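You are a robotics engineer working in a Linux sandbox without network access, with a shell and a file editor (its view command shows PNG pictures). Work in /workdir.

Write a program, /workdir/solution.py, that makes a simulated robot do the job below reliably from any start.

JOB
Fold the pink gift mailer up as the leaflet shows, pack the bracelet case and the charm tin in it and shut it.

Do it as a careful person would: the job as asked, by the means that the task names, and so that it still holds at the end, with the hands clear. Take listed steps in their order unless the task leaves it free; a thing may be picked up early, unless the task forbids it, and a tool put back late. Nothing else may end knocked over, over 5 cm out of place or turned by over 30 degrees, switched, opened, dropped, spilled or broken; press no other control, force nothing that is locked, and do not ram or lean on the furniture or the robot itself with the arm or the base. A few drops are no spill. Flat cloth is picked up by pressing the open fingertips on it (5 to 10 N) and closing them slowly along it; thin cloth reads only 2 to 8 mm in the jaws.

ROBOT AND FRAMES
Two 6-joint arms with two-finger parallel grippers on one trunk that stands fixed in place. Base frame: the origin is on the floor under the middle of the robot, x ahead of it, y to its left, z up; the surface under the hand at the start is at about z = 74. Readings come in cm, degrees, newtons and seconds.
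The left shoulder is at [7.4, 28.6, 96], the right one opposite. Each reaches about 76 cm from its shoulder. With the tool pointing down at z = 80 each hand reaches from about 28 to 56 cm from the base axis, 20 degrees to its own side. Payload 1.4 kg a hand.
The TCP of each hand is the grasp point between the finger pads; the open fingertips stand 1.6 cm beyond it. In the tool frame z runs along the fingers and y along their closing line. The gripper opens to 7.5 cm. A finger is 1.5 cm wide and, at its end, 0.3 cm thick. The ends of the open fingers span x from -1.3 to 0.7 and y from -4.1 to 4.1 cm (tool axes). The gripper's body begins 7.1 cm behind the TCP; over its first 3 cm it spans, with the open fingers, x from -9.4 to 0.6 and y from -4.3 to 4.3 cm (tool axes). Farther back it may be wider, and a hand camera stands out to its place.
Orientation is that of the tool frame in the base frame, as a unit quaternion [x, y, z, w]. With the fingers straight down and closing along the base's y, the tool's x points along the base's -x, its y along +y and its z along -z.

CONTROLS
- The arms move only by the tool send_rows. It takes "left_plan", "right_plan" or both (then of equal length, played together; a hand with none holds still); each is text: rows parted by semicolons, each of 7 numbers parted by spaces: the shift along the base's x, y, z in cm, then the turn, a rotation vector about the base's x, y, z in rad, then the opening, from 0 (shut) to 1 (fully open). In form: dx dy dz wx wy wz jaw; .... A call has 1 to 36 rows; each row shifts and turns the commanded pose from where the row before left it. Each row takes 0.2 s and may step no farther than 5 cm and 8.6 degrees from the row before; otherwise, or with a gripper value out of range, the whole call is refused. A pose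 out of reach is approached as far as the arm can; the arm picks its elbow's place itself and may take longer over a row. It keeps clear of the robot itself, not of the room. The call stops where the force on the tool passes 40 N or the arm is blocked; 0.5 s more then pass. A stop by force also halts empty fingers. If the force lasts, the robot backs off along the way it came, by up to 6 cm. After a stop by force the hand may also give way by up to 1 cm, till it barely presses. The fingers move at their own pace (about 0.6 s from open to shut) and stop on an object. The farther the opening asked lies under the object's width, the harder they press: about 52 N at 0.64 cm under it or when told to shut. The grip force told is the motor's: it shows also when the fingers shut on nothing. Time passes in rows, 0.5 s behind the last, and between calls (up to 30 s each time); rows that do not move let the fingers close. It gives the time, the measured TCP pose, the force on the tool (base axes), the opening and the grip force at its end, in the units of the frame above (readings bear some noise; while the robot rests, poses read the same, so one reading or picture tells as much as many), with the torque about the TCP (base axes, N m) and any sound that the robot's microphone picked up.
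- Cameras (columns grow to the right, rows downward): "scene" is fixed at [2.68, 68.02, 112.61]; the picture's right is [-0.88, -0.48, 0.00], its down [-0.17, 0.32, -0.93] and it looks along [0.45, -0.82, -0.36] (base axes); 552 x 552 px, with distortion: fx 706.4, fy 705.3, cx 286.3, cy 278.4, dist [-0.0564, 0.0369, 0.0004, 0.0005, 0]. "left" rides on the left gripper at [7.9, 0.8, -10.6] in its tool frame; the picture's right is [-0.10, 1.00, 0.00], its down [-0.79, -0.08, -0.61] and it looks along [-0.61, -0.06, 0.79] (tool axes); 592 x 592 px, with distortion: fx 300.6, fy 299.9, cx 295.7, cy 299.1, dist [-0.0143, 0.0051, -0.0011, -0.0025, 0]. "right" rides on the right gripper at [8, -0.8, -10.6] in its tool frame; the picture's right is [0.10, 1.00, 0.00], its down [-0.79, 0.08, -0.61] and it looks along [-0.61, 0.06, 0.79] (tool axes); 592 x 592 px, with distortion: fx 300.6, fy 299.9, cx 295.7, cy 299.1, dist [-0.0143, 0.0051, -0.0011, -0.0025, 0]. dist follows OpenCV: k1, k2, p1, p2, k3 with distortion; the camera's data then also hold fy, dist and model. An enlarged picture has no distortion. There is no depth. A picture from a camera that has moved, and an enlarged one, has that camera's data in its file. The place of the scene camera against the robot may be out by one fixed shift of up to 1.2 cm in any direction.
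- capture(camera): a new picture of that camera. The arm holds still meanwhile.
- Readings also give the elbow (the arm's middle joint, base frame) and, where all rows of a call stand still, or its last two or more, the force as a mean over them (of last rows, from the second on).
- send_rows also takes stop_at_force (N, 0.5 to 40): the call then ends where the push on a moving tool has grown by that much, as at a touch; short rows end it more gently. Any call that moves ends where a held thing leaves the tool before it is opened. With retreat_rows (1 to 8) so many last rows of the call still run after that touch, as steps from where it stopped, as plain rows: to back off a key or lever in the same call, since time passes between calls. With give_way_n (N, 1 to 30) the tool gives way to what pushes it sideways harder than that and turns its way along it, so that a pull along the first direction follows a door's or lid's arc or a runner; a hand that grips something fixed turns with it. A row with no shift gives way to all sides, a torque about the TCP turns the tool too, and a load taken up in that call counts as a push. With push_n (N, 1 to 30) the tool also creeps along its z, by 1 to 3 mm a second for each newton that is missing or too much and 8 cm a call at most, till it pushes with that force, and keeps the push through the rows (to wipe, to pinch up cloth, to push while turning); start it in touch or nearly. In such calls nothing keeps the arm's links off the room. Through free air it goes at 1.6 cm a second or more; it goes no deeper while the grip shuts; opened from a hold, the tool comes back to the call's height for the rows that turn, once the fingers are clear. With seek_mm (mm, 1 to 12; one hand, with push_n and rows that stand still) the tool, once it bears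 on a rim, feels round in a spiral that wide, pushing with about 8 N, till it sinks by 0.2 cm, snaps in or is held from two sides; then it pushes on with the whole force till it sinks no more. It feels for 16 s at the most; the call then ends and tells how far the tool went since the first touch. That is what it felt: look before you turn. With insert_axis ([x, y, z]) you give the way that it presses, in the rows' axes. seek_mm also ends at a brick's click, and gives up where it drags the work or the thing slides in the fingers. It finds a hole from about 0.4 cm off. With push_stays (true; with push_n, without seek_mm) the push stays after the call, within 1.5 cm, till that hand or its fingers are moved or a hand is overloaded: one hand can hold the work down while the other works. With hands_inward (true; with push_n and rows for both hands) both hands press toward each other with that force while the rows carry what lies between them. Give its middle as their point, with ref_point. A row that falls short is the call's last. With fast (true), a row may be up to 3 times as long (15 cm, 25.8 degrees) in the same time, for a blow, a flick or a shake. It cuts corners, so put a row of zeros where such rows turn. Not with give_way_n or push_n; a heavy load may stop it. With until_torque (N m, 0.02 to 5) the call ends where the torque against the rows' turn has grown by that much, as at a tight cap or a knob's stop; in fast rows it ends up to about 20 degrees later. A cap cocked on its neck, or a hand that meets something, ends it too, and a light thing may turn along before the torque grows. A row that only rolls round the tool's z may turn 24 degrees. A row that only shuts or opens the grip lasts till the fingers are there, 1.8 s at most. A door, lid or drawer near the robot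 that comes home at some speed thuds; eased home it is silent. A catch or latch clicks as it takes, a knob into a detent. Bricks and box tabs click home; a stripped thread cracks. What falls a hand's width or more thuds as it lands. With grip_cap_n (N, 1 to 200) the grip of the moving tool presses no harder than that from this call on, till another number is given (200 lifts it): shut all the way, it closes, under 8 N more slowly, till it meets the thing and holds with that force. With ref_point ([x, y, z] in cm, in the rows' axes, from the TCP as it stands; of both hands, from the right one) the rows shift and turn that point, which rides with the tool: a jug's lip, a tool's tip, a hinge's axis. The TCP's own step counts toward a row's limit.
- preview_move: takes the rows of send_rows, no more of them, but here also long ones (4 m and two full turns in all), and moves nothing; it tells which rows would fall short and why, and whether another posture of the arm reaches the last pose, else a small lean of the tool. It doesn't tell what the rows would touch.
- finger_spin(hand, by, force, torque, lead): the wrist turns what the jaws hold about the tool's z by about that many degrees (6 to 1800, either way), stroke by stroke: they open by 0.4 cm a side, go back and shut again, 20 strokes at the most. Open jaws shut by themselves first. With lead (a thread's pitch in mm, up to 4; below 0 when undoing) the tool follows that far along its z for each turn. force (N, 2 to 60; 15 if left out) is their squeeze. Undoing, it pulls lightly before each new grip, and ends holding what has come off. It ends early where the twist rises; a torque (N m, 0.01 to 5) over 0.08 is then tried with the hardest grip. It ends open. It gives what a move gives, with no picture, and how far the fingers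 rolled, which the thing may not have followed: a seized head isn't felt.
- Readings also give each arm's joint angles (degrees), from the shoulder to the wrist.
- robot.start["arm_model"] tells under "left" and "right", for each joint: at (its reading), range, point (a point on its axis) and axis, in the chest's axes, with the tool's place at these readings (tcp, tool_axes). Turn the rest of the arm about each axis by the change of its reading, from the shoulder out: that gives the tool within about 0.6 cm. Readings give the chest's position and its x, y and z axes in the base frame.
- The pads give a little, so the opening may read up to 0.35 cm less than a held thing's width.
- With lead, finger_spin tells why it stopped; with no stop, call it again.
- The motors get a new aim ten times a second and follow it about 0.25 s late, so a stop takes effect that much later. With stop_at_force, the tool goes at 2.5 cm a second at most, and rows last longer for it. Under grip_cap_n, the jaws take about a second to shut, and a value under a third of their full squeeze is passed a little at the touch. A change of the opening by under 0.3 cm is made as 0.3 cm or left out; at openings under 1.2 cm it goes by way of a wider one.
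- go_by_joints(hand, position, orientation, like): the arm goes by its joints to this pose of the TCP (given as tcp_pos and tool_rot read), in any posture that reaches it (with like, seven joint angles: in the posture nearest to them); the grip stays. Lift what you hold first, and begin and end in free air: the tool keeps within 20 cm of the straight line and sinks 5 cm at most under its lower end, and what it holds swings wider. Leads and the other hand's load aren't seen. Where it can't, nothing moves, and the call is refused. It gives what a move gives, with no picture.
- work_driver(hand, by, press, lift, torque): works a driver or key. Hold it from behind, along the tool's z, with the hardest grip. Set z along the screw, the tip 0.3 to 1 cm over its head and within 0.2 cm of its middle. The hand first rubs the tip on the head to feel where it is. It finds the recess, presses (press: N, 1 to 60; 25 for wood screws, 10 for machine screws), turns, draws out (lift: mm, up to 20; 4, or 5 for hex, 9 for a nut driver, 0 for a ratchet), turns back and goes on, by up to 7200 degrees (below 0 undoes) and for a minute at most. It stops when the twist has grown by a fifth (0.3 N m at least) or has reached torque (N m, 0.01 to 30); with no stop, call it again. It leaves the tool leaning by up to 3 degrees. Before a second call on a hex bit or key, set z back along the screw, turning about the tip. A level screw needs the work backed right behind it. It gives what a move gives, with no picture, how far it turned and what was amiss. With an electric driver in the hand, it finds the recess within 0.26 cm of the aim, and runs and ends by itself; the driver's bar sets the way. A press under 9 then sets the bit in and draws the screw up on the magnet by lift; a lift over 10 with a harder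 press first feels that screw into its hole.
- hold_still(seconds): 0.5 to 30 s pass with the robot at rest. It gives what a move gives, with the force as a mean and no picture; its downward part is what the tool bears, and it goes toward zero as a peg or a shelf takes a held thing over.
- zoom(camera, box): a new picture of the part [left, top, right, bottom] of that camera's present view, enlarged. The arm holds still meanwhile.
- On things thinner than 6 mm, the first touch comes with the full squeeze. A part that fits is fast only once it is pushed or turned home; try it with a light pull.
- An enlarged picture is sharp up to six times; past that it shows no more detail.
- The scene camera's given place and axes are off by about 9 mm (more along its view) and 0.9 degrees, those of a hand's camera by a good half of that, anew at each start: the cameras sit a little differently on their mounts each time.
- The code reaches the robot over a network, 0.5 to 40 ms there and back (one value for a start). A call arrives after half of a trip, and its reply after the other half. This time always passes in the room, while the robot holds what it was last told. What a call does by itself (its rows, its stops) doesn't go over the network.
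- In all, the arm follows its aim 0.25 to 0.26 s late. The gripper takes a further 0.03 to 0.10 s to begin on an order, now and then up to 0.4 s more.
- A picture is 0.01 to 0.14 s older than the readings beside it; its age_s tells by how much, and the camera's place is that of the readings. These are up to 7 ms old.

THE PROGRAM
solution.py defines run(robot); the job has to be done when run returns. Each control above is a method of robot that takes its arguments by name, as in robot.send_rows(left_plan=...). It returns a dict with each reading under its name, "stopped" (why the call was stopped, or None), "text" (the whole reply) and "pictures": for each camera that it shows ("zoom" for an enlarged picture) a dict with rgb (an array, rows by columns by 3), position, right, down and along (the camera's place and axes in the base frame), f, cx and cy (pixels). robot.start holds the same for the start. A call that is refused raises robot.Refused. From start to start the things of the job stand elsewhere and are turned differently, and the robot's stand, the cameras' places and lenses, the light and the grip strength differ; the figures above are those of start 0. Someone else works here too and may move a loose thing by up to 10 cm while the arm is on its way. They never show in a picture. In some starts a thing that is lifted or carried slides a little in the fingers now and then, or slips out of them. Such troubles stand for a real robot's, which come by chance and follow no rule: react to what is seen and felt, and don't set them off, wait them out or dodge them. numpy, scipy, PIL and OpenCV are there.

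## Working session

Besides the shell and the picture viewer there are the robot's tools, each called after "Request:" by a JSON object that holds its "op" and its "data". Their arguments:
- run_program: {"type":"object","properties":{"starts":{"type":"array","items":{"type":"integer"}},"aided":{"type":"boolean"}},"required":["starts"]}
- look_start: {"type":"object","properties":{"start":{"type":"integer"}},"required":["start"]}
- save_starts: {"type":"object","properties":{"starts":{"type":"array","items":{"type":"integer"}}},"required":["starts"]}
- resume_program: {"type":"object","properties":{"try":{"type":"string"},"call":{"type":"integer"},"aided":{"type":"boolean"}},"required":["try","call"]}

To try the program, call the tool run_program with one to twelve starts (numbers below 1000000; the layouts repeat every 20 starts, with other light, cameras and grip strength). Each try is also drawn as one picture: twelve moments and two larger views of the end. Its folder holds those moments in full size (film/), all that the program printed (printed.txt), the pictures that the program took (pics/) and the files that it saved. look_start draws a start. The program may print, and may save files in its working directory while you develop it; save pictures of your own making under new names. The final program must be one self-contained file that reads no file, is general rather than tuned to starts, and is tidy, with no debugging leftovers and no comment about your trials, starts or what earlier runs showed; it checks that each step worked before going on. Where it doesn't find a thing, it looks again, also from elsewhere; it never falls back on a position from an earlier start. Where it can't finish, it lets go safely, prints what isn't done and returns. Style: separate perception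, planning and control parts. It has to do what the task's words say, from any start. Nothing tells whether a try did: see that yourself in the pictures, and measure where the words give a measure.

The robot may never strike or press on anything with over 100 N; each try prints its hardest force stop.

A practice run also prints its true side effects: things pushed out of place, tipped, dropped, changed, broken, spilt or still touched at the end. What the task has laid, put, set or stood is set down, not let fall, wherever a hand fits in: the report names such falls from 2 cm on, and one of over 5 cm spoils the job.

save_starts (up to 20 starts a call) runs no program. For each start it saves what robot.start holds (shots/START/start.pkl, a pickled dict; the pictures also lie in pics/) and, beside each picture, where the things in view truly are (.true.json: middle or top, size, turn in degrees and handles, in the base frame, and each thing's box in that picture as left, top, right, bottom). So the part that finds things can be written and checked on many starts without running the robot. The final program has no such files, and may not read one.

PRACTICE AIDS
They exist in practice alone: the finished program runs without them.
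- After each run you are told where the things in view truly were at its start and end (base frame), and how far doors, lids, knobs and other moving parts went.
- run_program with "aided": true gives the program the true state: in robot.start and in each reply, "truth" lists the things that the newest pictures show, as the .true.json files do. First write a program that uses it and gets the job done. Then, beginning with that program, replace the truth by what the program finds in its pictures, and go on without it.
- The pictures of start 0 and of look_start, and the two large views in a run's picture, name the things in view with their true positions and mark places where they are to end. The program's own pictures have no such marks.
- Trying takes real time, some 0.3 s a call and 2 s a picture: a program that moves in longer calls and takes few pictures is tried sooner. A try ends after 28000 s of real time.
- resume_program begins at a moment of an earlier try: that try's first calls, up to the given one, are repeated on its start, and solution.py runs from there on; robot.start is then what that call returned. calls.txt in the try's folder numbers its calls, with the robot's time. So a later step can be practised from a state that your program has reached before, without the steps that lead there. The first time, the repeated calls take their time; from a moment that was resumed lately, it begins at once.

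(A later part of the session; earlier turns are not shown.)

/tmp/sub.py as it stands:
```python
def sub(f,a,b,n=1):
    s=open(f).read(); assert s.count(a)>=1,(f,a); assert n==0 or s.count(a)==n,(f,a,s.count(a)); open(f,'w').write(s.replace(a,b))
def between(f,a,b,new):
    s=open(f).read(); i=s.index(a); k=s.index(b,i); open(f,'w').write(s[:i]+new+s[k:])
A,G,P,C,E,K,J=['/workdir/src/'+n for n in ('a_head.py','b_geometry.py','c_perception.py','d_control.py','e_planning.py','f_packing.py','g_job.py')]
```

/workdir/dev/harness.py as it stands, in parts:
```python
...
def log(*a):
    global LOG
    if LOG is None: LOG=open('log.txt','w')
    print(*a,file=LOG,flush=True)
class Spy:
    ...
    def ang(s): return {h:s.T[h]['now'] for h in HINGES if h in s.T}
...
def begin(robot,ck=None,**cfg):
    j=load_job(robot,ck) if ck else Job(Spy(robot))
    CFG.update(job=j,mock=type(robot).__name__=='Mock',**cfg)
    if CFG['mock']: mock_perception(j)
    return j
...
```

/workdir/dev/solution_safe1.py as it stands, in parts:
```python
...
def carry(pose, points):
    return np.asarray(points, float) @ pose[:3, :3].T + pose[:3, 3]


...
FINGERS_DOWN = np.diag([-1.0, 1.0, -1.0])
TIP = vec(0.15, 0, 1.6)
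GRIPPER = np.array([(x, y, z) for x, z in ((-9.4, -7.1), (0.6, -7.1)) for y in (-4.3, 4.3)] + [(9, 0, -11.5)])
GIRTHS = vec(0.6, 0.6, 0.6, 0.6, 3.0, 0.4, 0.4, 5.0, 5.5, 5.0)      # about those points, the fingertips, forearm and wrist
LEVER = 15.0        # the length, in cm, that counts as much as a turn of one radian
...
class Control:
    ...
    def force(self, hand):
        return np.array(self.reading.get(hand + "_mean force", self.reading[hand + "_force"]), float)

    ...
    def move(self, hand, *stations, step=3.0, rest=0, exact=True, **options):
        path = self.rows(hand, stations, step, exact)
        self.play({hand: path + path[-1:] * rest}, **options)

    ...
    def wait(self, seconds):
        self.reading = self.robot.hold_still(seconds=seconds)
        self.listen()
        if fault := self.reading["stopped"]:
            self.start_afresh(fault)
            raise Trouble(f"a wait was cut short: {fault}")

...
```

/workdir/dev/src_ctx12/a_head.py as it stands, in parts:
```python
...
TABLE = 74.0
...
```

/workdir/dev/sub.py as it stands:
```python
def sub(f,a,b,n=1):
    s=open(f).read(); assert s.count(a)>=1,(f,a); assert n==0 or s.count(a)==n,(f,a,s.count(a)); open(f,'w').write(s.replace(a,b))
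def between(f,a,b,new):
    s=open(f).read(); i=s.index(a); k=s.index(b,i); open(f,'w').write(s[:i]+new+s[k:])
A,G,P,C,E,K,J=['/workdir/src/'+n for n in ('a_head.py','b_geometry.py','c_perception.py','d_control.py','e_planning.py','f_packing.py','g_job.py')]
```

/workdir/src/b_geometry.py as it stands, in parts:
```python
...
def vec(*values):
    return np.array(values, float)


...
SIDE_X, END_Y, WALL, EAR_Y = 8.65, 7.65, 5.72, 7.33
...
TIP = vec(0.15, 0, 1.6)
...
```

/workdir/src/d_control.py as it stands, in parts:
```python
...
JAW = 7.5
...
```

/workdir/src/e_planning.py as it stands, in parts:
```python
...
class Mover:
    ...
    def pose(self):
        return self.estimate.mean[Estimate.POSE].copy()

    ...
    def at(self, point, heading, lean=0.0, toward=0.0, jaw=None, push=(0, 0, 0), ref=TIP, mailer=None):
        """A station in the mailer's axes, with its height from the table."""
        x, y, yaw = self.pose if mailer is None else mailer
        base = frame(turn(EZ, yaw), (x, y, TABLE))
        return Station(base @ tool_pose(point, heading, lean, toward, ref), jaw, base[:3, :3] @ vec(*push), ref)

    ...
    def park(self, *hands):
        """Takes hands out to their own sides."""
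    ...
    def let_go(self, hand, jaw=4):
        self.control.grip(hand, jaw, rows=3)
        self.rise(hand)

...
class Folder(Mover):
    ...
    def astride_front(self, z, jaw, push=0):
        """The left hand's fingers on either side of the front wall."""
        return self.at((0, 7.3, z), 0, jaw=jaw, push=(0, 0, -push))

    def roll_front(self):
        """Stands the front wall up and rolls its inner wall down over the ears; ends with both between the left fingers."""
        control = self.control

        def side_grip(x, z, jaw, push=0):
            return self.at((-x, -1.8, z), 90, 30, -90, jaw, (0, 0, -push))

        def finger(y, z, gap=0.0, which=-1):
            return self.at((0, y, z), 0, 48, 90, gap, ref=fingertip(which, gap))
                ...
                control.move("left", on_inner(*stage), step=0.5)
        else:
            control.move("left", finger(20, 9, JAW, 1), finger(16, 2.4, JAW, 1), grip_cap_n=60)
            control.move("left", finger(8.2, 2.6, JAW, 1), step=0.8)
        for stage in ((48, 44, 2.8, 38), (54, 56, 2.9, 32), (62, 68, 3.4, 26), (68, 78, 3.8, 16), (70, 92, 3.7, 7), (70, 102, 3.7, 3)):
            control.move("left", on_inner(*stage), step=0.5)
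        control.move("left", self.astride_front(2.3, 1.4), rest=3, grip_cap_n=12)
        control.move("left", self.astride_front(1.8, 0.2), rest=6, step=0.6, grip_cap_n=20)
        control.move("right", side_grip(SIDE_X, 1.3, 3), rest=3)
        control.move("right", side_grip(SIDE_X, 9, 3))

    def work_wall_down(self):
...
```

```bash
cd /workdir; for s in 16 21 9; do grep -B7 -m1 -A1 "STOP" runs/070_start$s/log.txt | cut -c1-150; echo; done; grep -B4 -A1 "STOP 474" runs/070_start16/log.txt | cut -c1-150;  awk '/^STEP #6[0-9][0-9]/,/^STEP #760/' runs/070_start21/log.txt | grep -E "STEP|LOOK|THING|TROUBLE|TEXT" | cut -c1-260
```

```text
  #137 lift_edge:298  r2.0/1.5 l[7.4 4. -0. ] lag[-0.3 0. -0.4] F[-2. 0. 25.] | 
  #138 squeeze:291  l[7.1 4. -0.1] lag[-0.6 0. -0.4] F[1. -1. 25.] w5.63 g0 | 
  #139 squeeze:291  l[7.2 4.1 -0. ] lag[-0.5 0.1 -0.3] F[-1. -1. 24.] w5.64 g6 | 
  #140 squeeze:291  l[7.7 4.1 -0.1] lag[-0. 0.1 -0.3] F[-1. 0. 26.] w6.52 g15 | 
  #141 squeeze:291  l[7.7 4.1 -0.1] lag[-0. 0.1 -0.3] F[0. -2. 25.] w6.52 g12 | 
  #142 lift_edge:318  r8.4/7.0 l[7.2 4.1 -0.1] lag[-0.5 0.1 -0.4] F[2. 0. 25.] w6.50 g10 | fS=12
  #143 lift_edge:318  r19.0/17.2 l[7.1 4.2 -0.2] lag[-0.6 0.2 -0.4] F[-2. 0. 28.] w6.37 g13 | fS=24
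  STOP 144 stopped in row 3 (left hand): the force on the tool passed its limit at 40 N (the readings [1.2, -2.6, 5.1] [0.7, -0.9, -0.6]
  #144 lift_edge:318  r29.2/29.2 l[10.5 4.1 1.6] lag[0. 0. 0.] F[1. -3. 5.] w5.77 g0 | fS=12

  #152 lift_edge:298  r2.0/1.4 l[7.4 4. -0.1] lag[-0.4 0. -0.6] F[3. -1. 26.] | 
  #153 squeeze:291  l[7.1 4. -0. ] lag[-0.6 -0. -0.5] F[0. 0. 25.] w5.62 g0 | 
  #154 squeeze:291  l[7.2 4.1 -0. ] lag[-0.5 0.1 -0.5] F[-1. -1. 26.] w5.58 g7 | 
  #155 squeeze:291  l[7.7 4.1 -0. ] lag[-0. 0.1 -0.4] F[2. -2. 25.] w6.59 g15 | 
  #156 squeeze:291  l[7.7 4.1 -0.1] lag[0. 0.1 -0.5] F[2. -2. 26.] w6.59 g15 | 
  #157 lift_edge:318  r8.2/6.7 l[7.3 4. -0.2] lag[-0.5 -0. -0.5] F[1. -0. 27.] w6.55 g13 | fS=11
  #158 lift_edge:318  r18.8/17.5 l[7.1 4.1 -0.2] lag[-0.6 0.1 -0.6] F[3. 1. 26.] w6.36 g11 | fS=24
  STOP 159 stopped in row 3 (left hand): the force on the tool passed its limit at 40 N (the readings [0.4, -0.8, 4.4] [0.1, -1.0, 0.9]
  #159 lift_edge:318  r29.0/29.0 l[10.5 4.1 1.7] lag[-0. 0. -0.] F[0. -1. 4.] w5.77 g0 | fS=12

  #261 lift_edge:298  r-2.0/-1.8 l[-7.7 4.2 0.2] lag[0. 0.2 0.3] F[-4. 2. 8.] | 
  #262 lift_edge:298  r-2.0/-1.6 l[-7.7 4.3 0.1] lag[0.1 0.3 0.5] F[-3. 2. 15.] | 
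  #263 lift_edge:298  r-2.0/-2.1 l[-7.9 4.4 -0.1] lag[-0.1 0.4 -0.4] F[-1. -1. 25.] | 
  #264 squeeze:291  l[-7.7 4.2 -0.1] lag[0.1 0.2 -0.4] F[-0. -1. 25.] w5.63 g0 | 
  #265 squeeze:291  l[-7.7 4.2 -0.1] lag[0.1 0.2 -0.4] F[-0. 0. 26.] w5.63 g0 | 
  #266 squeeze:291  l[-8.1 4.3 -0.1] lag[-0.3 0.3 -0.4] F[2. -1. 25.] w5.92 g8 | 
  #267 squeeze:291  l[-8.3 4.3 -0.1] lag[-0.5 0.3 -0.4] F[-0. 0. 27.] w6.32 g14 | 
  STOP 268 stopped in row 7 (left hand): the force on the tool passed its limit at 40 N (the readings [1.1, -3.8, 8.3] [-0.8, 0.7, -0.3]
  #268 squeeze:291  l[-11.5 4.3 0. ] lag[0. 0. -0.] F[1. -1. 28.] w6.26 g7 box 40.0 5.5 74.1 y0 t0 | nS=1

  #470 work_wall_down:442  l[-0. 7.4 1.9] lag[-0. 0.1 -0.1] F[2. -1. -0.] w0.92 g8 | R=81
  #471 work_wall_down:443  l[0. 7.5 1.4] lag[0. 0.2 -0.2] F[-0. -0. 11.] w0.94 g8 | 
  #472 work_wall_down:444  r[-5.2 0.2 10.2] lag[0.2 0.3 -0.8] F[8. 21. -20.] box 37.5 -0.2 77.0 y20 t17 | R=85 I=95 B=-2 nBE=93
  #473 rise:110  r[-5.3 0.1 11.3] lag[0.2 0.2 -0.9] F[5. 18. -20.] box 36.7 -0.3 77.6 y22 t22 | B=4 L=1
  STOP 474 stopped in row 6 (right hand): the force on the tool passed its limit at 40 N (the reading [-0.5, -4.9, 5.1] [0.5, 3.6, 0.1]
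  #474 park:123  r[-3.2 -3.2 12.2] lag[-0. -0. -0.] F[0. 4. 0.] box 39.4 -2.9 78.7 y31 t27 | R=83 B=2
STEP #609 pack the bracelet case  t=1130 [42.   7.9  1.9]
LOOK #642 left ok pose[38.1  6.  -0.8] err[0.5 0.9 0.2] fBE=89(+2.3) nBE=96(+4.8)
THING #645 bracelet case [ 41.  -38.9] err[1.  1.1] 0 tilt0
THING #648 bracelet case [ 40.9 -39. ] err[0.9 1. ] 0 tilt0
LOOK #667 right ok pose[38.3  6.3 -0.9] err[0.7 1.2 0.1] nBE=96(+3.7)
THING #669 bracelet case [42.1  7. ] err[1.6 2.1] 0 tilt0
STEP #669 fold the far back ear  t=1209 [38.3  6.3 -0.9]
THING #671 bracelet case [41.2  6.1] err[0.7 1.2] 1 tilt0
TROUBLE #671 the bracelet case is out of reach work:230 > <lambda>:207 > fold_ear:99 > bring_ear:50 > bring_mailer:34 > clear_way:110 > slide_thing:81
STEP #671 find the mailer again  t=1212 [38.3  6.3 -0.9]
LOOK #690 right ok pose[38.3  6.1 -1. ] err[0.7 1.  0. ] Fl=67(+0.7) fBE=89(-0.0?) fW=93(+0.3) nBE=96(+0.6) nW=91(-1.0)
LOOK #694 left ok pose[38.3  6.1 -0.8] err[0.7 1.  0.2] Fl=67(+2.3) fBE=89(+2.5) fW=93(+0.5) nBE=96(+2.3) nW=91(-0.7)
LOOK #699 right ok pose[38.3  6.  -0.9] err[0.7 0.9 0.1]
STEP #699 pack the charm tin  t=1274 [38.3  6.  -0.9]
  TEXT 701 left hand out of reach, approached as far as the arm can: row 24 (row 24: the arm can't take that pose from this posture; short by 1.0 cm and 2.0 degrees)
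TROUBLE #701 a move was cut short: left hand out of reach, approached as far as the arm can work:230 > <lambda>:217 > fill:161 > pack:226 > find_thing:54 > picture_from:191 > swing:244 > play:194
STEP #701 find the mailer again  t=1283 [38.3  6.  -0.9]
LOOK #722 right ok pose[38.4  6.1 -1. ] err[ 0.8  1.  -0. ] Fl=67(-0.1) fBE=89(+0.3?) fW=93(-0.0) nBE=96(+0.4) nW=91(-2.9)
LOOK #726 left ok pose[38.3  6.1 -0.9] err[0.7 1.  0.1] Fl=67(+1.4) fBE=89(+2.5) fW=93(+0.6?) nBE=96(+1.6) nW=91(-1.0)
LOOK #731 right ok pose[38.3  6.  -1. ] err[0.7 0.9 0. ]
STEP #731 pack the charm tin  t=1343 [38.3  6.  -1. ]
THING #734 charm tin [55.3 53.7] err[-0.1  0.9] 21 tilt0
THING #737 charm tin [55.9 53.9] err[0.5 1.1] 21 tilt0
LOOK #758 left ok pose[38.3  6.2 -1. ] err[0.7 1.1 0. ]
THING #760 charm tin [34.   5.7] err[0.6 0.7] 47 tilt0
STEP #760 shut the lid  t=1388 [38.3  6.2 -1. ]
```

```bash
cd /workdir; grep -B32 -A8 "STOP 474" runs/070_start16/log.txt | cut -c1-150; ls runs/070_start16/film
```

```text
  #443 roll_front:424  r[-9. -2. 0.9] lag[-0.4 -0.2 -0.4] F[1. 1. -3.] w3.02 g0 | R=59 I=120
  #444 roll_front:425  r[-8.4 -1.2 8.8] lag[0.2 0.6 -0.2] F[-1. 0. -2.] w3.02 g0 | 
  #445 work_wall_down:434  r[-5.6 1.9 10.6] lag[-0.1 -0. -0.4] F[-1. 0. 1.] | 
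  #446 work_wall_down:435  r[-6. 7.9 7.9] lag[-0.5 -0. -0.1] F[-2. -3. 2.] | 
  #447 work_wall_down:436  r[-5.6 8. 6.5] lag[-0.1 0.1 -0. ] F[-2. -1. 4.] | 
  #448 work_wall_down:438  r[-5.8 7.8 5.8] lag[-0.3 -0.1 -0.4] F[-5. -5. 20.] box 36.3 6.1 74.3 y-1 t1 | R=62 I=118 B=-1
  #449 work_wall_down:439  l[-0.1 7.3 2.2] lag[-0.1 0. 0.2] F[-5. 3. 1.] w1.32 g2 | R=65 I=110 nS=89
  #450 work_wall_down:442  l[-0.1 7.5 2.2] lag[-0.1 0.2 0.2] F[-3. 2. 2.] w0.90 g12 | R=66 I=114
  #451 work_wall_down:443  l[-0.1 7.5 1.6] lag[-0.1 0.2 0. ] F[-0. 1. 14.] w0.91 g11 | R=67 I=113
  #452 work_wall_down:438  r[-6. 7.6 5.4] lag[-0.5 -0.3 -0.8] F[-1. -1. 22.] | I=112
  #453 work_wall_down:439  l[0.1 7.3 2. ] lag[0.1 0. -0. ] F[5. -2. -1.] w1.32 g1 | F=90 R=69 I=106
  #454 work_wall_down:442  l[0. 7.4 2. ] lag[0. 0.1 -0. ] F[1. -0. -0.] w0.91 g10 | I=111
  #455 work_wall_down:443  l[0.1 7.6 1.6] lag[0.1 0.3 -0. ] F[-1. 0. 14.] w0.92 g11 box 36.4 6.1 74.2 y-1 t0 | R=71 I=110 fS=88
  #456 work_wall_down:438  r[-6. 7.2 4.8] lag[-0.5 -0.7 -1.4] F[1. 3. 23.] | B=-0
  #457 work_wall_down:439  l[0. 7.5 1.9] lag[0. 0.2 -0.1] F[1. 0. -3.] w1.30 g0 | I=108
  #458 work_wall_down:442  l[-0. 7.4 1.9] lag[-0. 0.1 -0.1] F[2. -0. -0.] w0.92 g7 | R=72
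  #459 work_wall_down:443  l[0.1 7.6 1.4] lag[0.1 0.3 -0.2] F[-0. 0. 11.] w0.92 g8 | 
  #460 work_wall_down:438  r[-6. 7.2 4.8] lag[-0.5 -0.7 -1.4] F[-1. 3. 24.] | 
  #461 work_wall_down:439  l[-0. 7.4 1.9] lag[-0. 0.1 -0.1] F[3. -1. -3.] w1.32 g0 | I=106
  #462 work_wall_down:442  l[0. 7.4 1.9] lag[0. 0.1 -0.1] F[2. -1. -0.] w0.88 g26 | R=73
  #463 work_wall_down:443  l[0.1 7.5 1.7] lag[0.1 0.2 0.1] F[1. -0. 18.] w0.88 g25 | 
  #464 work_wall_down:438  r[-6. 7.2 4.7] lag[-0.5 -0.7 -1.5] F[-2. 1. 24.] | 
  #465 work_wall_down:439  l[-0. 7.4 1.9] lag[-0. 0.1 -0.1] F[1. -0. -3.] w1.27 g0 | I=105
  #466 work_wall_down:442  l[0. 7.4 1.9] lag[0. 0.1 -0.1] F[2. -1. -0.] w0.92 g9 | 
  #467 work_wall_down:443  l[0.1 7.5 1.5] lag[0.1 0.2 -0.1] F[-1. 0. 13.] w0.94 g10 | R=74
  #468 work_wall_down:438  r[-6. 7.1 4.6] lag[-0.5 -0.8 -1.6] F[-2. 1. 28.] | R=79 I=102
  #469 work_wall_down:439  l[-0. 7.4 1.9] lag[-0. 0.1 -0.1] F[2. -0. -3.] w1.30 g0 | R=80 I=100
  TEXT 470 heard: click, click
  #470 work_wall_down:442  l[-0. 7.4 1.9] lag[-0. 0.1 -0.1] F[2. -1. -0.] w0.92 g8 | R=81
  #471 work_wall_down:443  l[0. 7.5 1.4] lag[0. 0.2 -0.2] F[-0. -0. 11.] w0.94 g8 | 
  #472 work_wall_down:444  r[-5.2 0.2 10.2] lag[0.2 0.3 -0.8] F[8. 21. -20.] box 37.5 -0.2 77.0 y20 t17 | R=85 I=95 B=-2 nBE=93
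  #473 rise:110  r[-5.3 0.1 11.3] lag[0.2 0.2 -0.9] F[5. 18. -20.] box 36.7 -0.3 77.6 y22 t22 | B=4 L=1
  STOP 474 stopped in row 6 (right hand): the force on the tool passed its limit at 40 N (the reading [-0.5, -4.9, 5.1] [0.5, 3.6, 0.1]
  #474 park:123  r[-3.2 -3.2 12.2] lag[-0. -0. -0.] F[0. 4. 0.] box 39.4 -2.9 78.7 y31 t27 | R=83 B=2
TROUBLE #474 a move was cut short: stopped in row 6 (right hand): the force on the tool passed its limit at 40 N (the readi guarded:155 > fold_front:1
  #475 back_off:146  l[1.8 -0.6 3.2] lag[-0.4 0.8 -0.4] F[1. -1. 2.] box 40.0 -2.5 78.4 y32 t20 | B=0 L=-0
  #476 back_off:147  l[1.6 0.9 6.6] lag[-0.4 0.9 -0.8] F[3. -2. -2.] box 40.1 -2.2 78.4 y32 t17 | 
  #477 rise:110  l[1.7 0.9 8.5] lag[-0.3 1. -0.8] F[1. -1. -3.] box 40.2 -2.1 78.4 y31 t16 | 
  #478 rise:110  l[1.8 0.8 11.1] lag[-0.1 0.9 -0.8] F[1. -1. -2.] box 40.2 -2.0 78.4 y31 t15 | 
  #480 park:123  l[-7. 31.9 17.9] lag[0.3 -0.2 -0.1] F[5. 1. 1.] box 40.5 -1.6 78.5 y30 t11 | 
  #482 picture_from:191  r[-0. -2.6 3.1] lag[-0. 0.4 0.1] F[-6. -7. -2.] box 39.8 -2.2 74.1 y31 t0 | nW=1
00_0s.png
01_55s.png
02_92s.png
03_150s.png
04_249s.png
05_386s.png
06_541s.png
07_746s.png
08_922s.png
09_1140s.png
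10_1332s.png
11_1558s.png
```

```bash
cd /workdir; python3 - <<'E'
import sys; sys.path.insert(0,'dev')
from sub import *
sub(E,'''        control.move("right", side_grip(SIDE_X, 1.3, 3), rest=3)
        control.move("right", side_grip(SIDE_X, 9, 3))
''','''        control.move("left", self.astride_front(2.3, 1.3), self.heel_on_front(7.3, 1.3), step=1, grip_cap_n=12)
        control.move("right", side_grip(SIDE_X, 1.3, 3), rest=3)
        control.move("right", side_grip(SIDE_X, 9, 3))
''')
sub(E,'''    def roll_front(self):''','''    def heel_on_front(self, z, jaw, push=0):
        """The same, leant along the wall so that the heel of the gripper comes down on its top."""
        return self.at((5.8, 7.3, z), 0, 27, 0, jaw, (0, 0, -push), HEEL)

    def roll_front(self):''')
sub(G,'''TIP = vec(0.15, 0, 1.6)
''','''TIP = vec(0.15, 0, 1.6)
HEEL = vec(-8.9, 0, -7.3)
''')
E
cat > solution.py <<'E'
import sys,re; sys.path.insert(0,'/workdir/dev')
from harness import *
def run(robot):
    j=begin(robot,'/workdir/runs/070_start16/ck_423.pkl',override=False); c=j.control; r=c.robot
    j.roll_front(); j.park('right')
    c.move('left',j.heel_on_front(7.3,0.2),rest=4,grip_cap_n=12)
    for z in np.arange(7.0,4.9,-0.3):
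        c.move('left',j.heel_on_front(z,0.2),step=1); log('   tip',carry(c.pose('left'),TIP)[2]-TABLE)
        if c.force('left')[2]>14: break
    for push in (12,18,24):
        c.move('left',j.heel_on_front(z+0.5,0.2,push),step=1,rest=2)
        c.move('left',j.heel_on_front(z+0.5,1.3,push),rest=4,grip_cap_n=60)
        c.move('left',j.heel_on_front(z+0.5,0.2,push),rest=5,grip_cap_n=10)
    c.wait(3); log('after',r.ang()['roll'],r.ang()['inner'])
    c.move('left',j.heel_on_front(7.3,2.5),rest=3); j.let_go('left',JAW)
E
```

```text
(no output)
```

Request:
{"op": "resume_program", "data": {"try": "070_start16", "call": 423, "aided": true}}

```text
start 16: the program ran to its end; ended at 815 s after 42 calls; force stops 1, the hardest at 40 N; side effects: gift mailer inner is still touched; picture: runs/071_start16/film.png
truly, at the start (base frame, cm): pink gift mailer middle [39.7, 8.4, 74.1], turned -173.0 degrees; bracelet case middle [46.2, -36.7, 74.9], turned -113.0 degrees; pink gift mailer inside top [39.7, 8.3, 74.3], turned -173.0 degrees; charm tin middle [35.6, 41.0, 74.8], turned -71.0 degrees; pink gift mailer right front ear middle [27.1, 17.3, 74.1], turned to -0.0 degrees (shut 90.0, open 0.0); pink gift mailer right side middle [28.2, 7.1, 74.1], turned to -0.0 degrees (shut 90.0, open 0.0); pink gift mailer front wall middle [38.5, 18.9, 74.1], turned to -0.0 degrees (shut 90.0, open 0.0); pink gift mailer wall top middle [38.1, 22.1, 74.1], turned to -0.0 degrees (shut 90.0, open 0.0); pink gift mailer inner wall middle [37.7, 25.2, 74.1], turned to -0.0 degrees (shut 90.0, open 0.0); pink gift mailer right back ear middle [29.4, -3.1, 74.1], turned to 0.0 degrees (shut 90.0, open 0.0); pink gift mailer back wall middle [40.9,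 -2.0, 74.1], turned to -0.0 degrees (shut 90.0, open 0.0); pink gift mailer left front ear middle [49.9, 19.9, 74.1], turned to -0.0 degrees (shut 90.0, open 0.0); pink gift mailer left side middle [51.1, 9.7, 74.1], turned to -0.0 degrees (shut 90.0, open 0.0); pink gift mailer lid flap middle [43.1, -21.4, 74.1], turned to 0.0 degrees (shut 90.0, open 0.0); pink gift mailer left back ear middle [52.3, -0.5, 74.1], turned to 0.0 degrees (shut 90.0, open 0.0); pink gift mailer right lid wing middle [31.7, -13.5, 74.1], turned to 0.0 degrees (shut 90.0, open 0.0)
truly, at the end (base frame, cm): pink gift mailer middle [33.3, 6.2, 74.1], turned 176.0 degrees; bracelet case middle [46.2, -36.7, 74.9], turned -113.0 degrees; pink gift mailer inside top [33.3, 6.0, 74.3], turned 176.0 degrees; charm tin middle [35.6, 41.0, 74.8], turned -71.0 degrees; pink gift mailer wall top middle [33.9, 14.3, 80.1], turned to 42.3 degrees (shut 90.0, open 0.0); pink gift mailer inner wall middle [33.7, 11.4, 79.4], turned to 73.6 degrees (shut 90.0, open 0.0); pink gift mailer right front ear middle [27.9, 14.0, 77.3], turned to 88.7 degrees (shut 90.0, open 0.0); pink gift mailer front wall middle [33.9, 14.2, 77.0], turned to 83.6 degrees (shut 90.0, open 0.0); pink gift mailer left front ear middle [39.8, 13.2, 77.3], turned to 88.7 degrees (shut 90.0, open 0.0); pink gift mailer right side middle [24.4, 6.8, 77.0], turned to 84.9 degrees (shut 90.0, open 0.0); pink gift mailer left side middle [42.2, 5.6, 77.0], turned to 84.9 degrees (shut 90.0, open 0.0); pink gift mailer right back ear middle [26.9, -0.6, 77.3], turned to 92.8 degrees (shut 90.0, open 0.0); pink gift mailer left back ear middle [38.8, -1.4, 77.3], turned to 92.5 degrees (shut 90.0, open 0.0); pink gift mailer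 back wall middle [32.6, -4.3, 74.1], turned to -0.0 degrees (shut 90.0, open 0.0); pink gift mailer lid flap middle [31.4, -23.8, 74.2], turned to 0.2 degrees (shut 90.0, open 0.0); pink gift mailer lid middle [32.0, -14.3, 74.1], turned to -0.0 degrees (shut 90.0, open 0.0)
truly, parts that move: pink gift mailer right front ear turns from 90 (shut) to 0 (open) degrees: -0 at the start, -4.2 to 164.3 on the way, 88.7 at the end; pink gift mailer right side turns from 90 (shut) to 0 (open) degrees: -0 at the start, -0 to 136.8 on the way, 84.9 at the end; pink gift mailer front wall turns from 90 (shut) to 0 (open) degrees: -0 at the start, -0.2 to 90.5 on the way, 83.6 at the end; pink gift mailer wall top turns from 90 (shut) to 0 (open) degrees: -0 at the start, -0 to 73 on the way, 42.3 at the end; pink gift mailer inner wall turns from 90 (shut) to 0 (open) degrees: -0 at the start, -0.4 to 122.3 on the way, 73.6 at the end; pink gift mailer right back ear turns from 90 (shut) to 0 (open) degrees: 0 at the start, -4.2 to 165.9 on the way, 92.8 at the end; pink gift mailer back wall turns from 90 (shut) to 0 (open) degrees: -0 at the start, -0.1 to 1.6 on the way, -0 at the end; pink gift mailer left front ear turns from 90 (shut) to 0 (open) degrees: -0 at the start, -5 to 154.9 on the way, 88.7 at the end
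```

```bash
cd /workdir; tail -n +17 $(ls -d runs/* | tail -1)/log.txt | cut -c1-140
```

```text
  #440 roll_front:425  l[-0.2 5.7 3.1] lag[-0.2 -0.5 0.6] F[-2. -3. 9.] w2.38 g10 | R=38 I=113 fS=86
  #441 roll_front:426  l[-0.1 7. 2.7] lag[-0.1 -0.3 0.4] F[-4. 2. 7.] w1.76 g5 | R=44 I=119 fS=87
  #442 roll_front:427  l[-0.1 7.4 2.4] lag[-0.1 0.1 0.6] F[0. 1. 11.] w0.88 g16 | R=58 I=122
  #443 roll_front:428  l[8.5 7.1 7.6] lag[2.7 -0.2 0.3] F[3. 2. 1.] w1.34 g4 box 36.2 6.2 74.2 y0 t0 | R=51 fS=88
  #444 roll_front:429  r[-9.1 -2. 1. ] lag[-0.4 -0.2 -0.3] F[0. -0. -3.] w3.01 g0 box 34.5 6.6 74.4 y3 t1 | B=1
  #445 roll_front:430  r[-8.6 -1.5 8.8] lag[0. 0.3 -0.2] F[-1. 1. -4.] w3.02 g0 box 33.8 6.5 75.2 y1 t5 | R=52
  #446 rise:110  r[-8.4 -1.3 12. ] lag[0.2 0.5 -0.2] F[-0. 1. -3.] w3.02 g0 | 
  #447 park:123  r[-6.4 -43.7 17.9] lag[0.4 0.3 -0.1] F[3. -1. -1.] w3.02 g0 | 
  #448   l[6.1 7.4 7.5] lag[0.3 0.1 0.2] F[-5. 3. 2.] w0.97 g7 box 33.6 6.2 75.1 y1 t5 | R=57
  #449   l[6. 7.5 7.3] lag[0.2 0.2 0.3] F[0. 1. 2.] w0.85 g30 box 33.4 6.3 75.1 y1 t6 | R=58
   tip 3.398840382365705
  #450   l[5.9 7.5 7.2] lag[0.1 0.2 0.5] F[-1. 1. 6.] w0.85 g30 | 
   tip 3.2988160855737334
  #451   l[5.9 7.5 7.2] lag[0.1 0.2 0.8] F[-3. 0. 12.] w0.85 g30 | 
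   tip 3.2496223114637957
  #452   l[5.9 7.5 7.1] lag[0.1 0.2 1. ] F[0. 1. 15.] w0.85 g30 | I=120
   tip 3.2092483232353146
  #453   l[5.9 7.5 7. ] lag[0.1 0.2 0.4] F[-2. 1. 20.] w0.85 g31 | R=59
  #454   l[6. 7.5 7.3] lag[0.2 0.2 0.7] F[-1. 1. 3.] w1.27 g1 box 33.2 6.4 75.0 y-1 t6 | R=58 I=117 nS=88
  #455   l[6. 7.4 7.3] lag[0.2 0.1 0.7] F[-0. 0. 2.] w0.85 g25 box 33.4 6.3 75.0 y0 t6 | R=59 I=121
  #456   l[5.8 7.6 6.9] lag[0. 0.3 0.3] F[-1. 1. 25.] w0.85 g26 | 
  #457   l[5.7 7.5 6.8] lag[-0.1 0.2 0.2] F[-1. 1. 24.] w1.27 g2 box 33.2 6.4 74.9 y-1 t5 | R=69 I=106
  #458   l[5.7 7.5 6.8] lag[-0.1 0.2 0.2] F[2. -1. 23.] w0.88 g28 box 33.4 6.2 74.9 y0 t5 | R=73 I=107
  #459   l[5.7 7.5 6.6] lag[-0.1 0.2 -0. ] F[0. 0. 27.] w0.88 g28 | 
  #460   l[5.9 7.4 7.2] lag[0.1 0.1 0.6] F[-1. 1. 1.] w1.27 g0 box 33.6 6.3 74.2 y-1 t0 | R=70 I=109 B=-0
  #461   l[6. 7.4 7.2] lag[0.2 0.1 0.6] F[-1. 0. 2.] w0.88 g28 box 33.8 6.2 74.2 y0 t0 | 
after 70.8 109.3
  #463   l[5.8 7.4 7.3] lag[0. 0.1 0. ] F[1. 0. -1.] w2.49 g1 box 33.5 6.6 74.1 y-3 t0 | F=88 R=61 I=93
  #464 let_go:135  l[5.8 7.5 7.4] lag[0. 0.2 0.1] F[-1. 1. 0.] box 33.3 6.1 74.1 y-4 t0 | R=50 I=81 fS=85 nS=85
  #465 rise:110  l[6. 7.4 9.1] lag[0.2 0.1 -0.2] F[0. 0. -3.] | F=84 R=42 I=74 fFE=89
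```

```bash
cd /workdir; wc -l src/*.py; cat src/a_head.py src/b_geometry.py
```

```text
    24 src/a_head.py
   202 src/b_geometry.py
   613 src/c_perception.py
   282 src/d_control.py
   584 src/e_planning.py
   246 src/f_packing.py
   243 src/g_job.py
  2194 total
"""Fold a roll-end gift mailer with two arms, pack two things in it and shut it.

Parts: geometry (mailer and arm models), perception (one estimate of the arms'
errors and the mailer's state, fed by pictures), control (moves in true
coordinates) and planning (the folding steps).  Units: cm and degrees.
"""
import re
from collections import Counter
from contextlib import contextmanager, suppress
from functools import cached_property

import cv2
import numpy as np
from scipy.ndimage import grey_dilation, grey_opening, map_coordinates
from scipy.spatial.transform import Rotation

HANDS = ("left", "right")
TABLE = 74.0
EX, EY, EZ = np.eye(3)


class Trouble(Exception):
    """A step cannot be carried out or did not work."""


# =============================================================================
# Geometry
# =============================================================================

def vec(*values):
    return np.array(values, float)


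def unit(v):
    return v / (np.linalg.norm(v, axis=-1, keepdims=True) + 1e-12)


def turn(axis, degrees):
    """Rotation matrix about a unit axis."""
    return cv2.Rodrigues(np.asarray(axis, float) * np.radians(degrees))[0]


def turn_vector(rotation):
    """Rotation vector of a matrix, in radians."""
    return Rotation.from_matrix(rotation).as_rotvec()


def sin(degrees):
    return np.sin(np.radians(degrees))


def cos(degrees):
    return np.cos(np.radians(degrees))


def wrap(degrees, period=360.0):
    return (degrees + period / 2) % period - period / 2


def frame(rotation=None, position=(0, 0, 0)):
    out = np.eye(4)
    if rotation is not None:
        out[:3, :3] = rotation
    out[:3, 3] = position
    return out


def small_frame(shift, degrees, about=np.zeros(3)):
    """A shift and a turn (rotation vector in degrees) about a point."""
    rotation = turn(degrees, 1.0)
    return frame(rotation, about + shift - rotation @ about)


def invert(pose):
    return frame(pose[:3, :3].T, -pose[:3, :3].T @ pose[:3, 3])


def carry(pose, points):
    return np.asarray(points, float) @ pose[:3, :3].T + pose[:3, 3]


def square_up(matrix):
    u, _, vt = np.linalg.svd(matrix)
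    return u @ vt


# ---- The mailer --------------------------------------------------------------
# Mailer axes: origin in the middle of the floor panel's thickness, x toward the
# far side wall, y toward the front wall, z up.  Outlines are those of the flat blank.

CARD = 0.3
SIDE_X, END_Y, WALL, EAR_Y = 8.65, 7.65, 5.72, 7.33
ROLL_Y, INNER_Y, INNER_END = 13.35, 14.02, 19.49
LID_Y, FLAP_Y, FLAP_END, WING_X = -13.37, -27.67, -32.45, 8.2


def both_halves(half):
    return half + [(-x, y) for x, y in reversed(half)]


class Panel:
    def __init__(self, parent, pivot, axis, outline, holes=()):
        self.parent = parent
        self.pivot = vec(*pivot, 0)
        self.axis = np.asarray(axis, float)
        points = np.array(outline, np.float32)
        self.outline = points if cv2.contourArea(points, True) > 0 else points[::-1].copy()
        self.holes = [np.array(h, np.float32) for h in holes]


def make_panels():
    slot = [(3.05, 6.73), (3.05, 7.16), (6.65, 7.16), (6.65, 6.73)]
    panels = {
        "floor": Panel(None, (0, 0), EX, both_halves([(SIDE_X, -END_Y), (SIDE_X, END_Y)]),
                       [slot, [(-x, y) for x, y in reversed(slot)]]),
        "front": Panel("floor", (0, END_Y), EX, both_halves([(8.75, END_Y), (8.75, ROLL_Y)])),
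        "roll": Panel("front", (0, ROLL_Y), EX, both_halves([(8.45, ROLL_Y), (8.45, INNER_Y)])),
        "inner": Panel("roll", (0, INNER_Y), EX, both_halves(
            [(8.45, INNER_Y), (8.2, INNER_END), (6.55, INNER_END), (6.45, 19.79),
             (3.15, 19.79), (3.05, INNER_END)])),
        "back": Panel("floor", (0, -END_Y), -EX, both_halves([(SIDE_X, LID_Y), (SIDE_X, -END_Y)])),
        "lid": Panel("back", (0, LID_Y), -EX, both_halves([(WING_X, FLAP_Y), (WING_X, LID_Y)])),
        "flap": Panel("lid", (0, FLAP_Y), -EX, both_halves([(6.57, FLAP_END), (7.68, FLAP_Y)])),
    }
    ear = [(8.97, EAR_Y), (14.2, EAR_Y), (14.2, 11.3), (13.1, 13.25), (8.97, 13.25)]
    wing = [(WING_X, -26.93), (13.1, -24.97), (13.1, -19.25), (12.2, -17.45), (11.2, -15.95),
            (10.2, -14.8), (9.2, -14.12), (WING_X, -13.9)]
    for name, s in (("far", 1), ("near", -1)):
        side = [(SIDE_X, -EAR_Y), (14.38, -EAR_Y), (14.38, EAR_Y), (SIDE_X, EAR_Y)]
        panels[name + " side"] = Panel("floor", (s * SIDE_X, 0), -s * EY, [(s * x, y) for x, y in side])
        for end, e in (("front", 1), ("back", -1)):
            panels[f"{name} {end} ear"] = Panel(name + " side", (0, e * EAR_Y), e * EX,
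                                                [(s * x, e * y) for x, y in ear])
        panels[name + " wing"] = Panel("lid", (s * WING_X, 0), -s * EY, [(s * x, y) for x, y in wing])
    return panels


PANELS = make_panels()
HINGES = [name for name in PANELS if name != "floor"]
SIDES = {1: "far", -1: "near"}
EARS = [name for name in HINGES if name.endswith("ear")]
TRAY = {"front": 90, "roll": 86, "inner": 94, "far side": 89, "near side": 89, "far front ear": 90, "near front ear": 90}
COVER = {"back": 90, "lid": 90, "flap": 90, "far wing": 90, "near wing": 90}


def hinge_chain(name):
    """The hinges between the floor and a panel."""
    return [] if name == "floor" else hinge_chain(PANELS[name].parent) + [name]


def panel_frames(floor, angles):
    """For each panel, the pose that takes flat-blank points to their folded place."""
    frames = {"floor": floor}
    for name in HINGES:
        panel = PANELS[name]
        frames[name] = frames[panel.parent] @ small_frame(0.0, panel.axis * angles[name], panel.pivot)
    return frames


# ---- The arms ----------------------------------------------------------------

JOINTS = [0, 1, 3, 4, 5, 6]
FINGERS_DOWN = np.diag([-1.0, 1.0, -1.0])
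TIP = vec(0.15, 0, 1.6)
HEEL = vec(-8.9, 0, -7.3)
GRIPPER = np.array([(x, y, z) for x, z in ((-9.4, -7.1), (0.6, -7.1)) for y in (-4.3, 4.3)] + [(9, 0, -11.5)])
GIRTHS = vec(0.6, 0.6, 0.6, 0.6, 3.0, 0.4, 0.4, 5.0, 5.5, 5.0)      # about those points, the fingertips, forearm and wrist
LEVER = 15.0        # the length, in cm, that counts as much as a turn of one radian


def pose_error(goal, pose):
    return np.r_[goal[:3, 3] - pose[:3, 3], LEVER * turn_vector(goal[:3, :3] @ pose[:3, :3].T)]


class Arm:
    """Kinematics of one arm as its motors read it."""

    def __init__(self, model, chest):
        self.rest = np.array(model["at"], float)[JOINTS]
        self.limits = np.array(model["range"], float)[JOINTS]
        self.points = np.array(model["point"], float)[JOINTS] + chest
        self.axes = unit(np.array(model["axis"], float)[JOINTS])
        self.tool = frame(square_up(np.array(model["tool_axes"]).T), np.array(model["tcp"]) + chest)

    def chain(self, joints):
        """The tool's pose, and a point on and the direction of each joint's axis."""
        pose, points, axes = np.eye(4), [], []
        for point, axis, change in zip(self.points, self.axes, joints - self.rest):
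            points.append(carry(pose, point))
            axes.append(pose[:3, :3] @ axis)
            pose = pose @ small_frame(0.0, axis * change, point)
        return pose @ self.tool, np.array(points), np.array(axes)

    def allowed(self, joints):
        return np.clip(joints, self.limits[:, 0] + 1.5, self.limits[:, 1] - 1.5)

    def solve(self, goal, seed, offsets=0.0):
        """The joint angles that bring the tool to a pose, or as near to it as their ranges allow."""
        joints = self.allowed(seed)
        for _ in range(40):
            pose, points, axes = self.chain(joints + offsets)
            miss = pose_error(goal, pose)
            if np.linalg.norm(miss) < 0.01:
                break
            jacobian = np.vstack([np.cross(axes, pose[:3, 3] - points).T, LEVER * axes.T])
            for _ in range(3):
                step = np.degrees(jacobian.T @ np.linalg.solve(jacobian @ jacobian.T + 0.5 * np.eye(6), miss))
                stuck = (self.allowed(joints + step) == joints) & jacobian.any(0)
                if not stuck.any():
                    break
                jacobian[:, stuck] = 0
            joints, before = self.allowed(joints + step * min(1.0, 25 / (np.abs(step).max() + 1e-9))), joints
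            if np.abs(joints - before).max() < 0.002:
                break
        return joints

    def gravity(self, joints):
        """Rough torque of the links' weight on each joint, N m."""
        pose, points, axes = self.chain(joints)
        centres = [(points[1] + points[2]) / 2, (points[2] + points[3]) / 2, points[4],
                   0.7 * points[5] + 0.3 * pose[:3, 3]]
        torque = np.zeros(6)
        for centre, mass, last in zip(centres, (1.5, 1.0, 0.7, 0.9), (2, 3, 4, 6)):
            torque[:last] += (np.cross(centre - points[:last], -0.0981 * mass * EZ) * axes[:last]).sum(1)
        return torque
```

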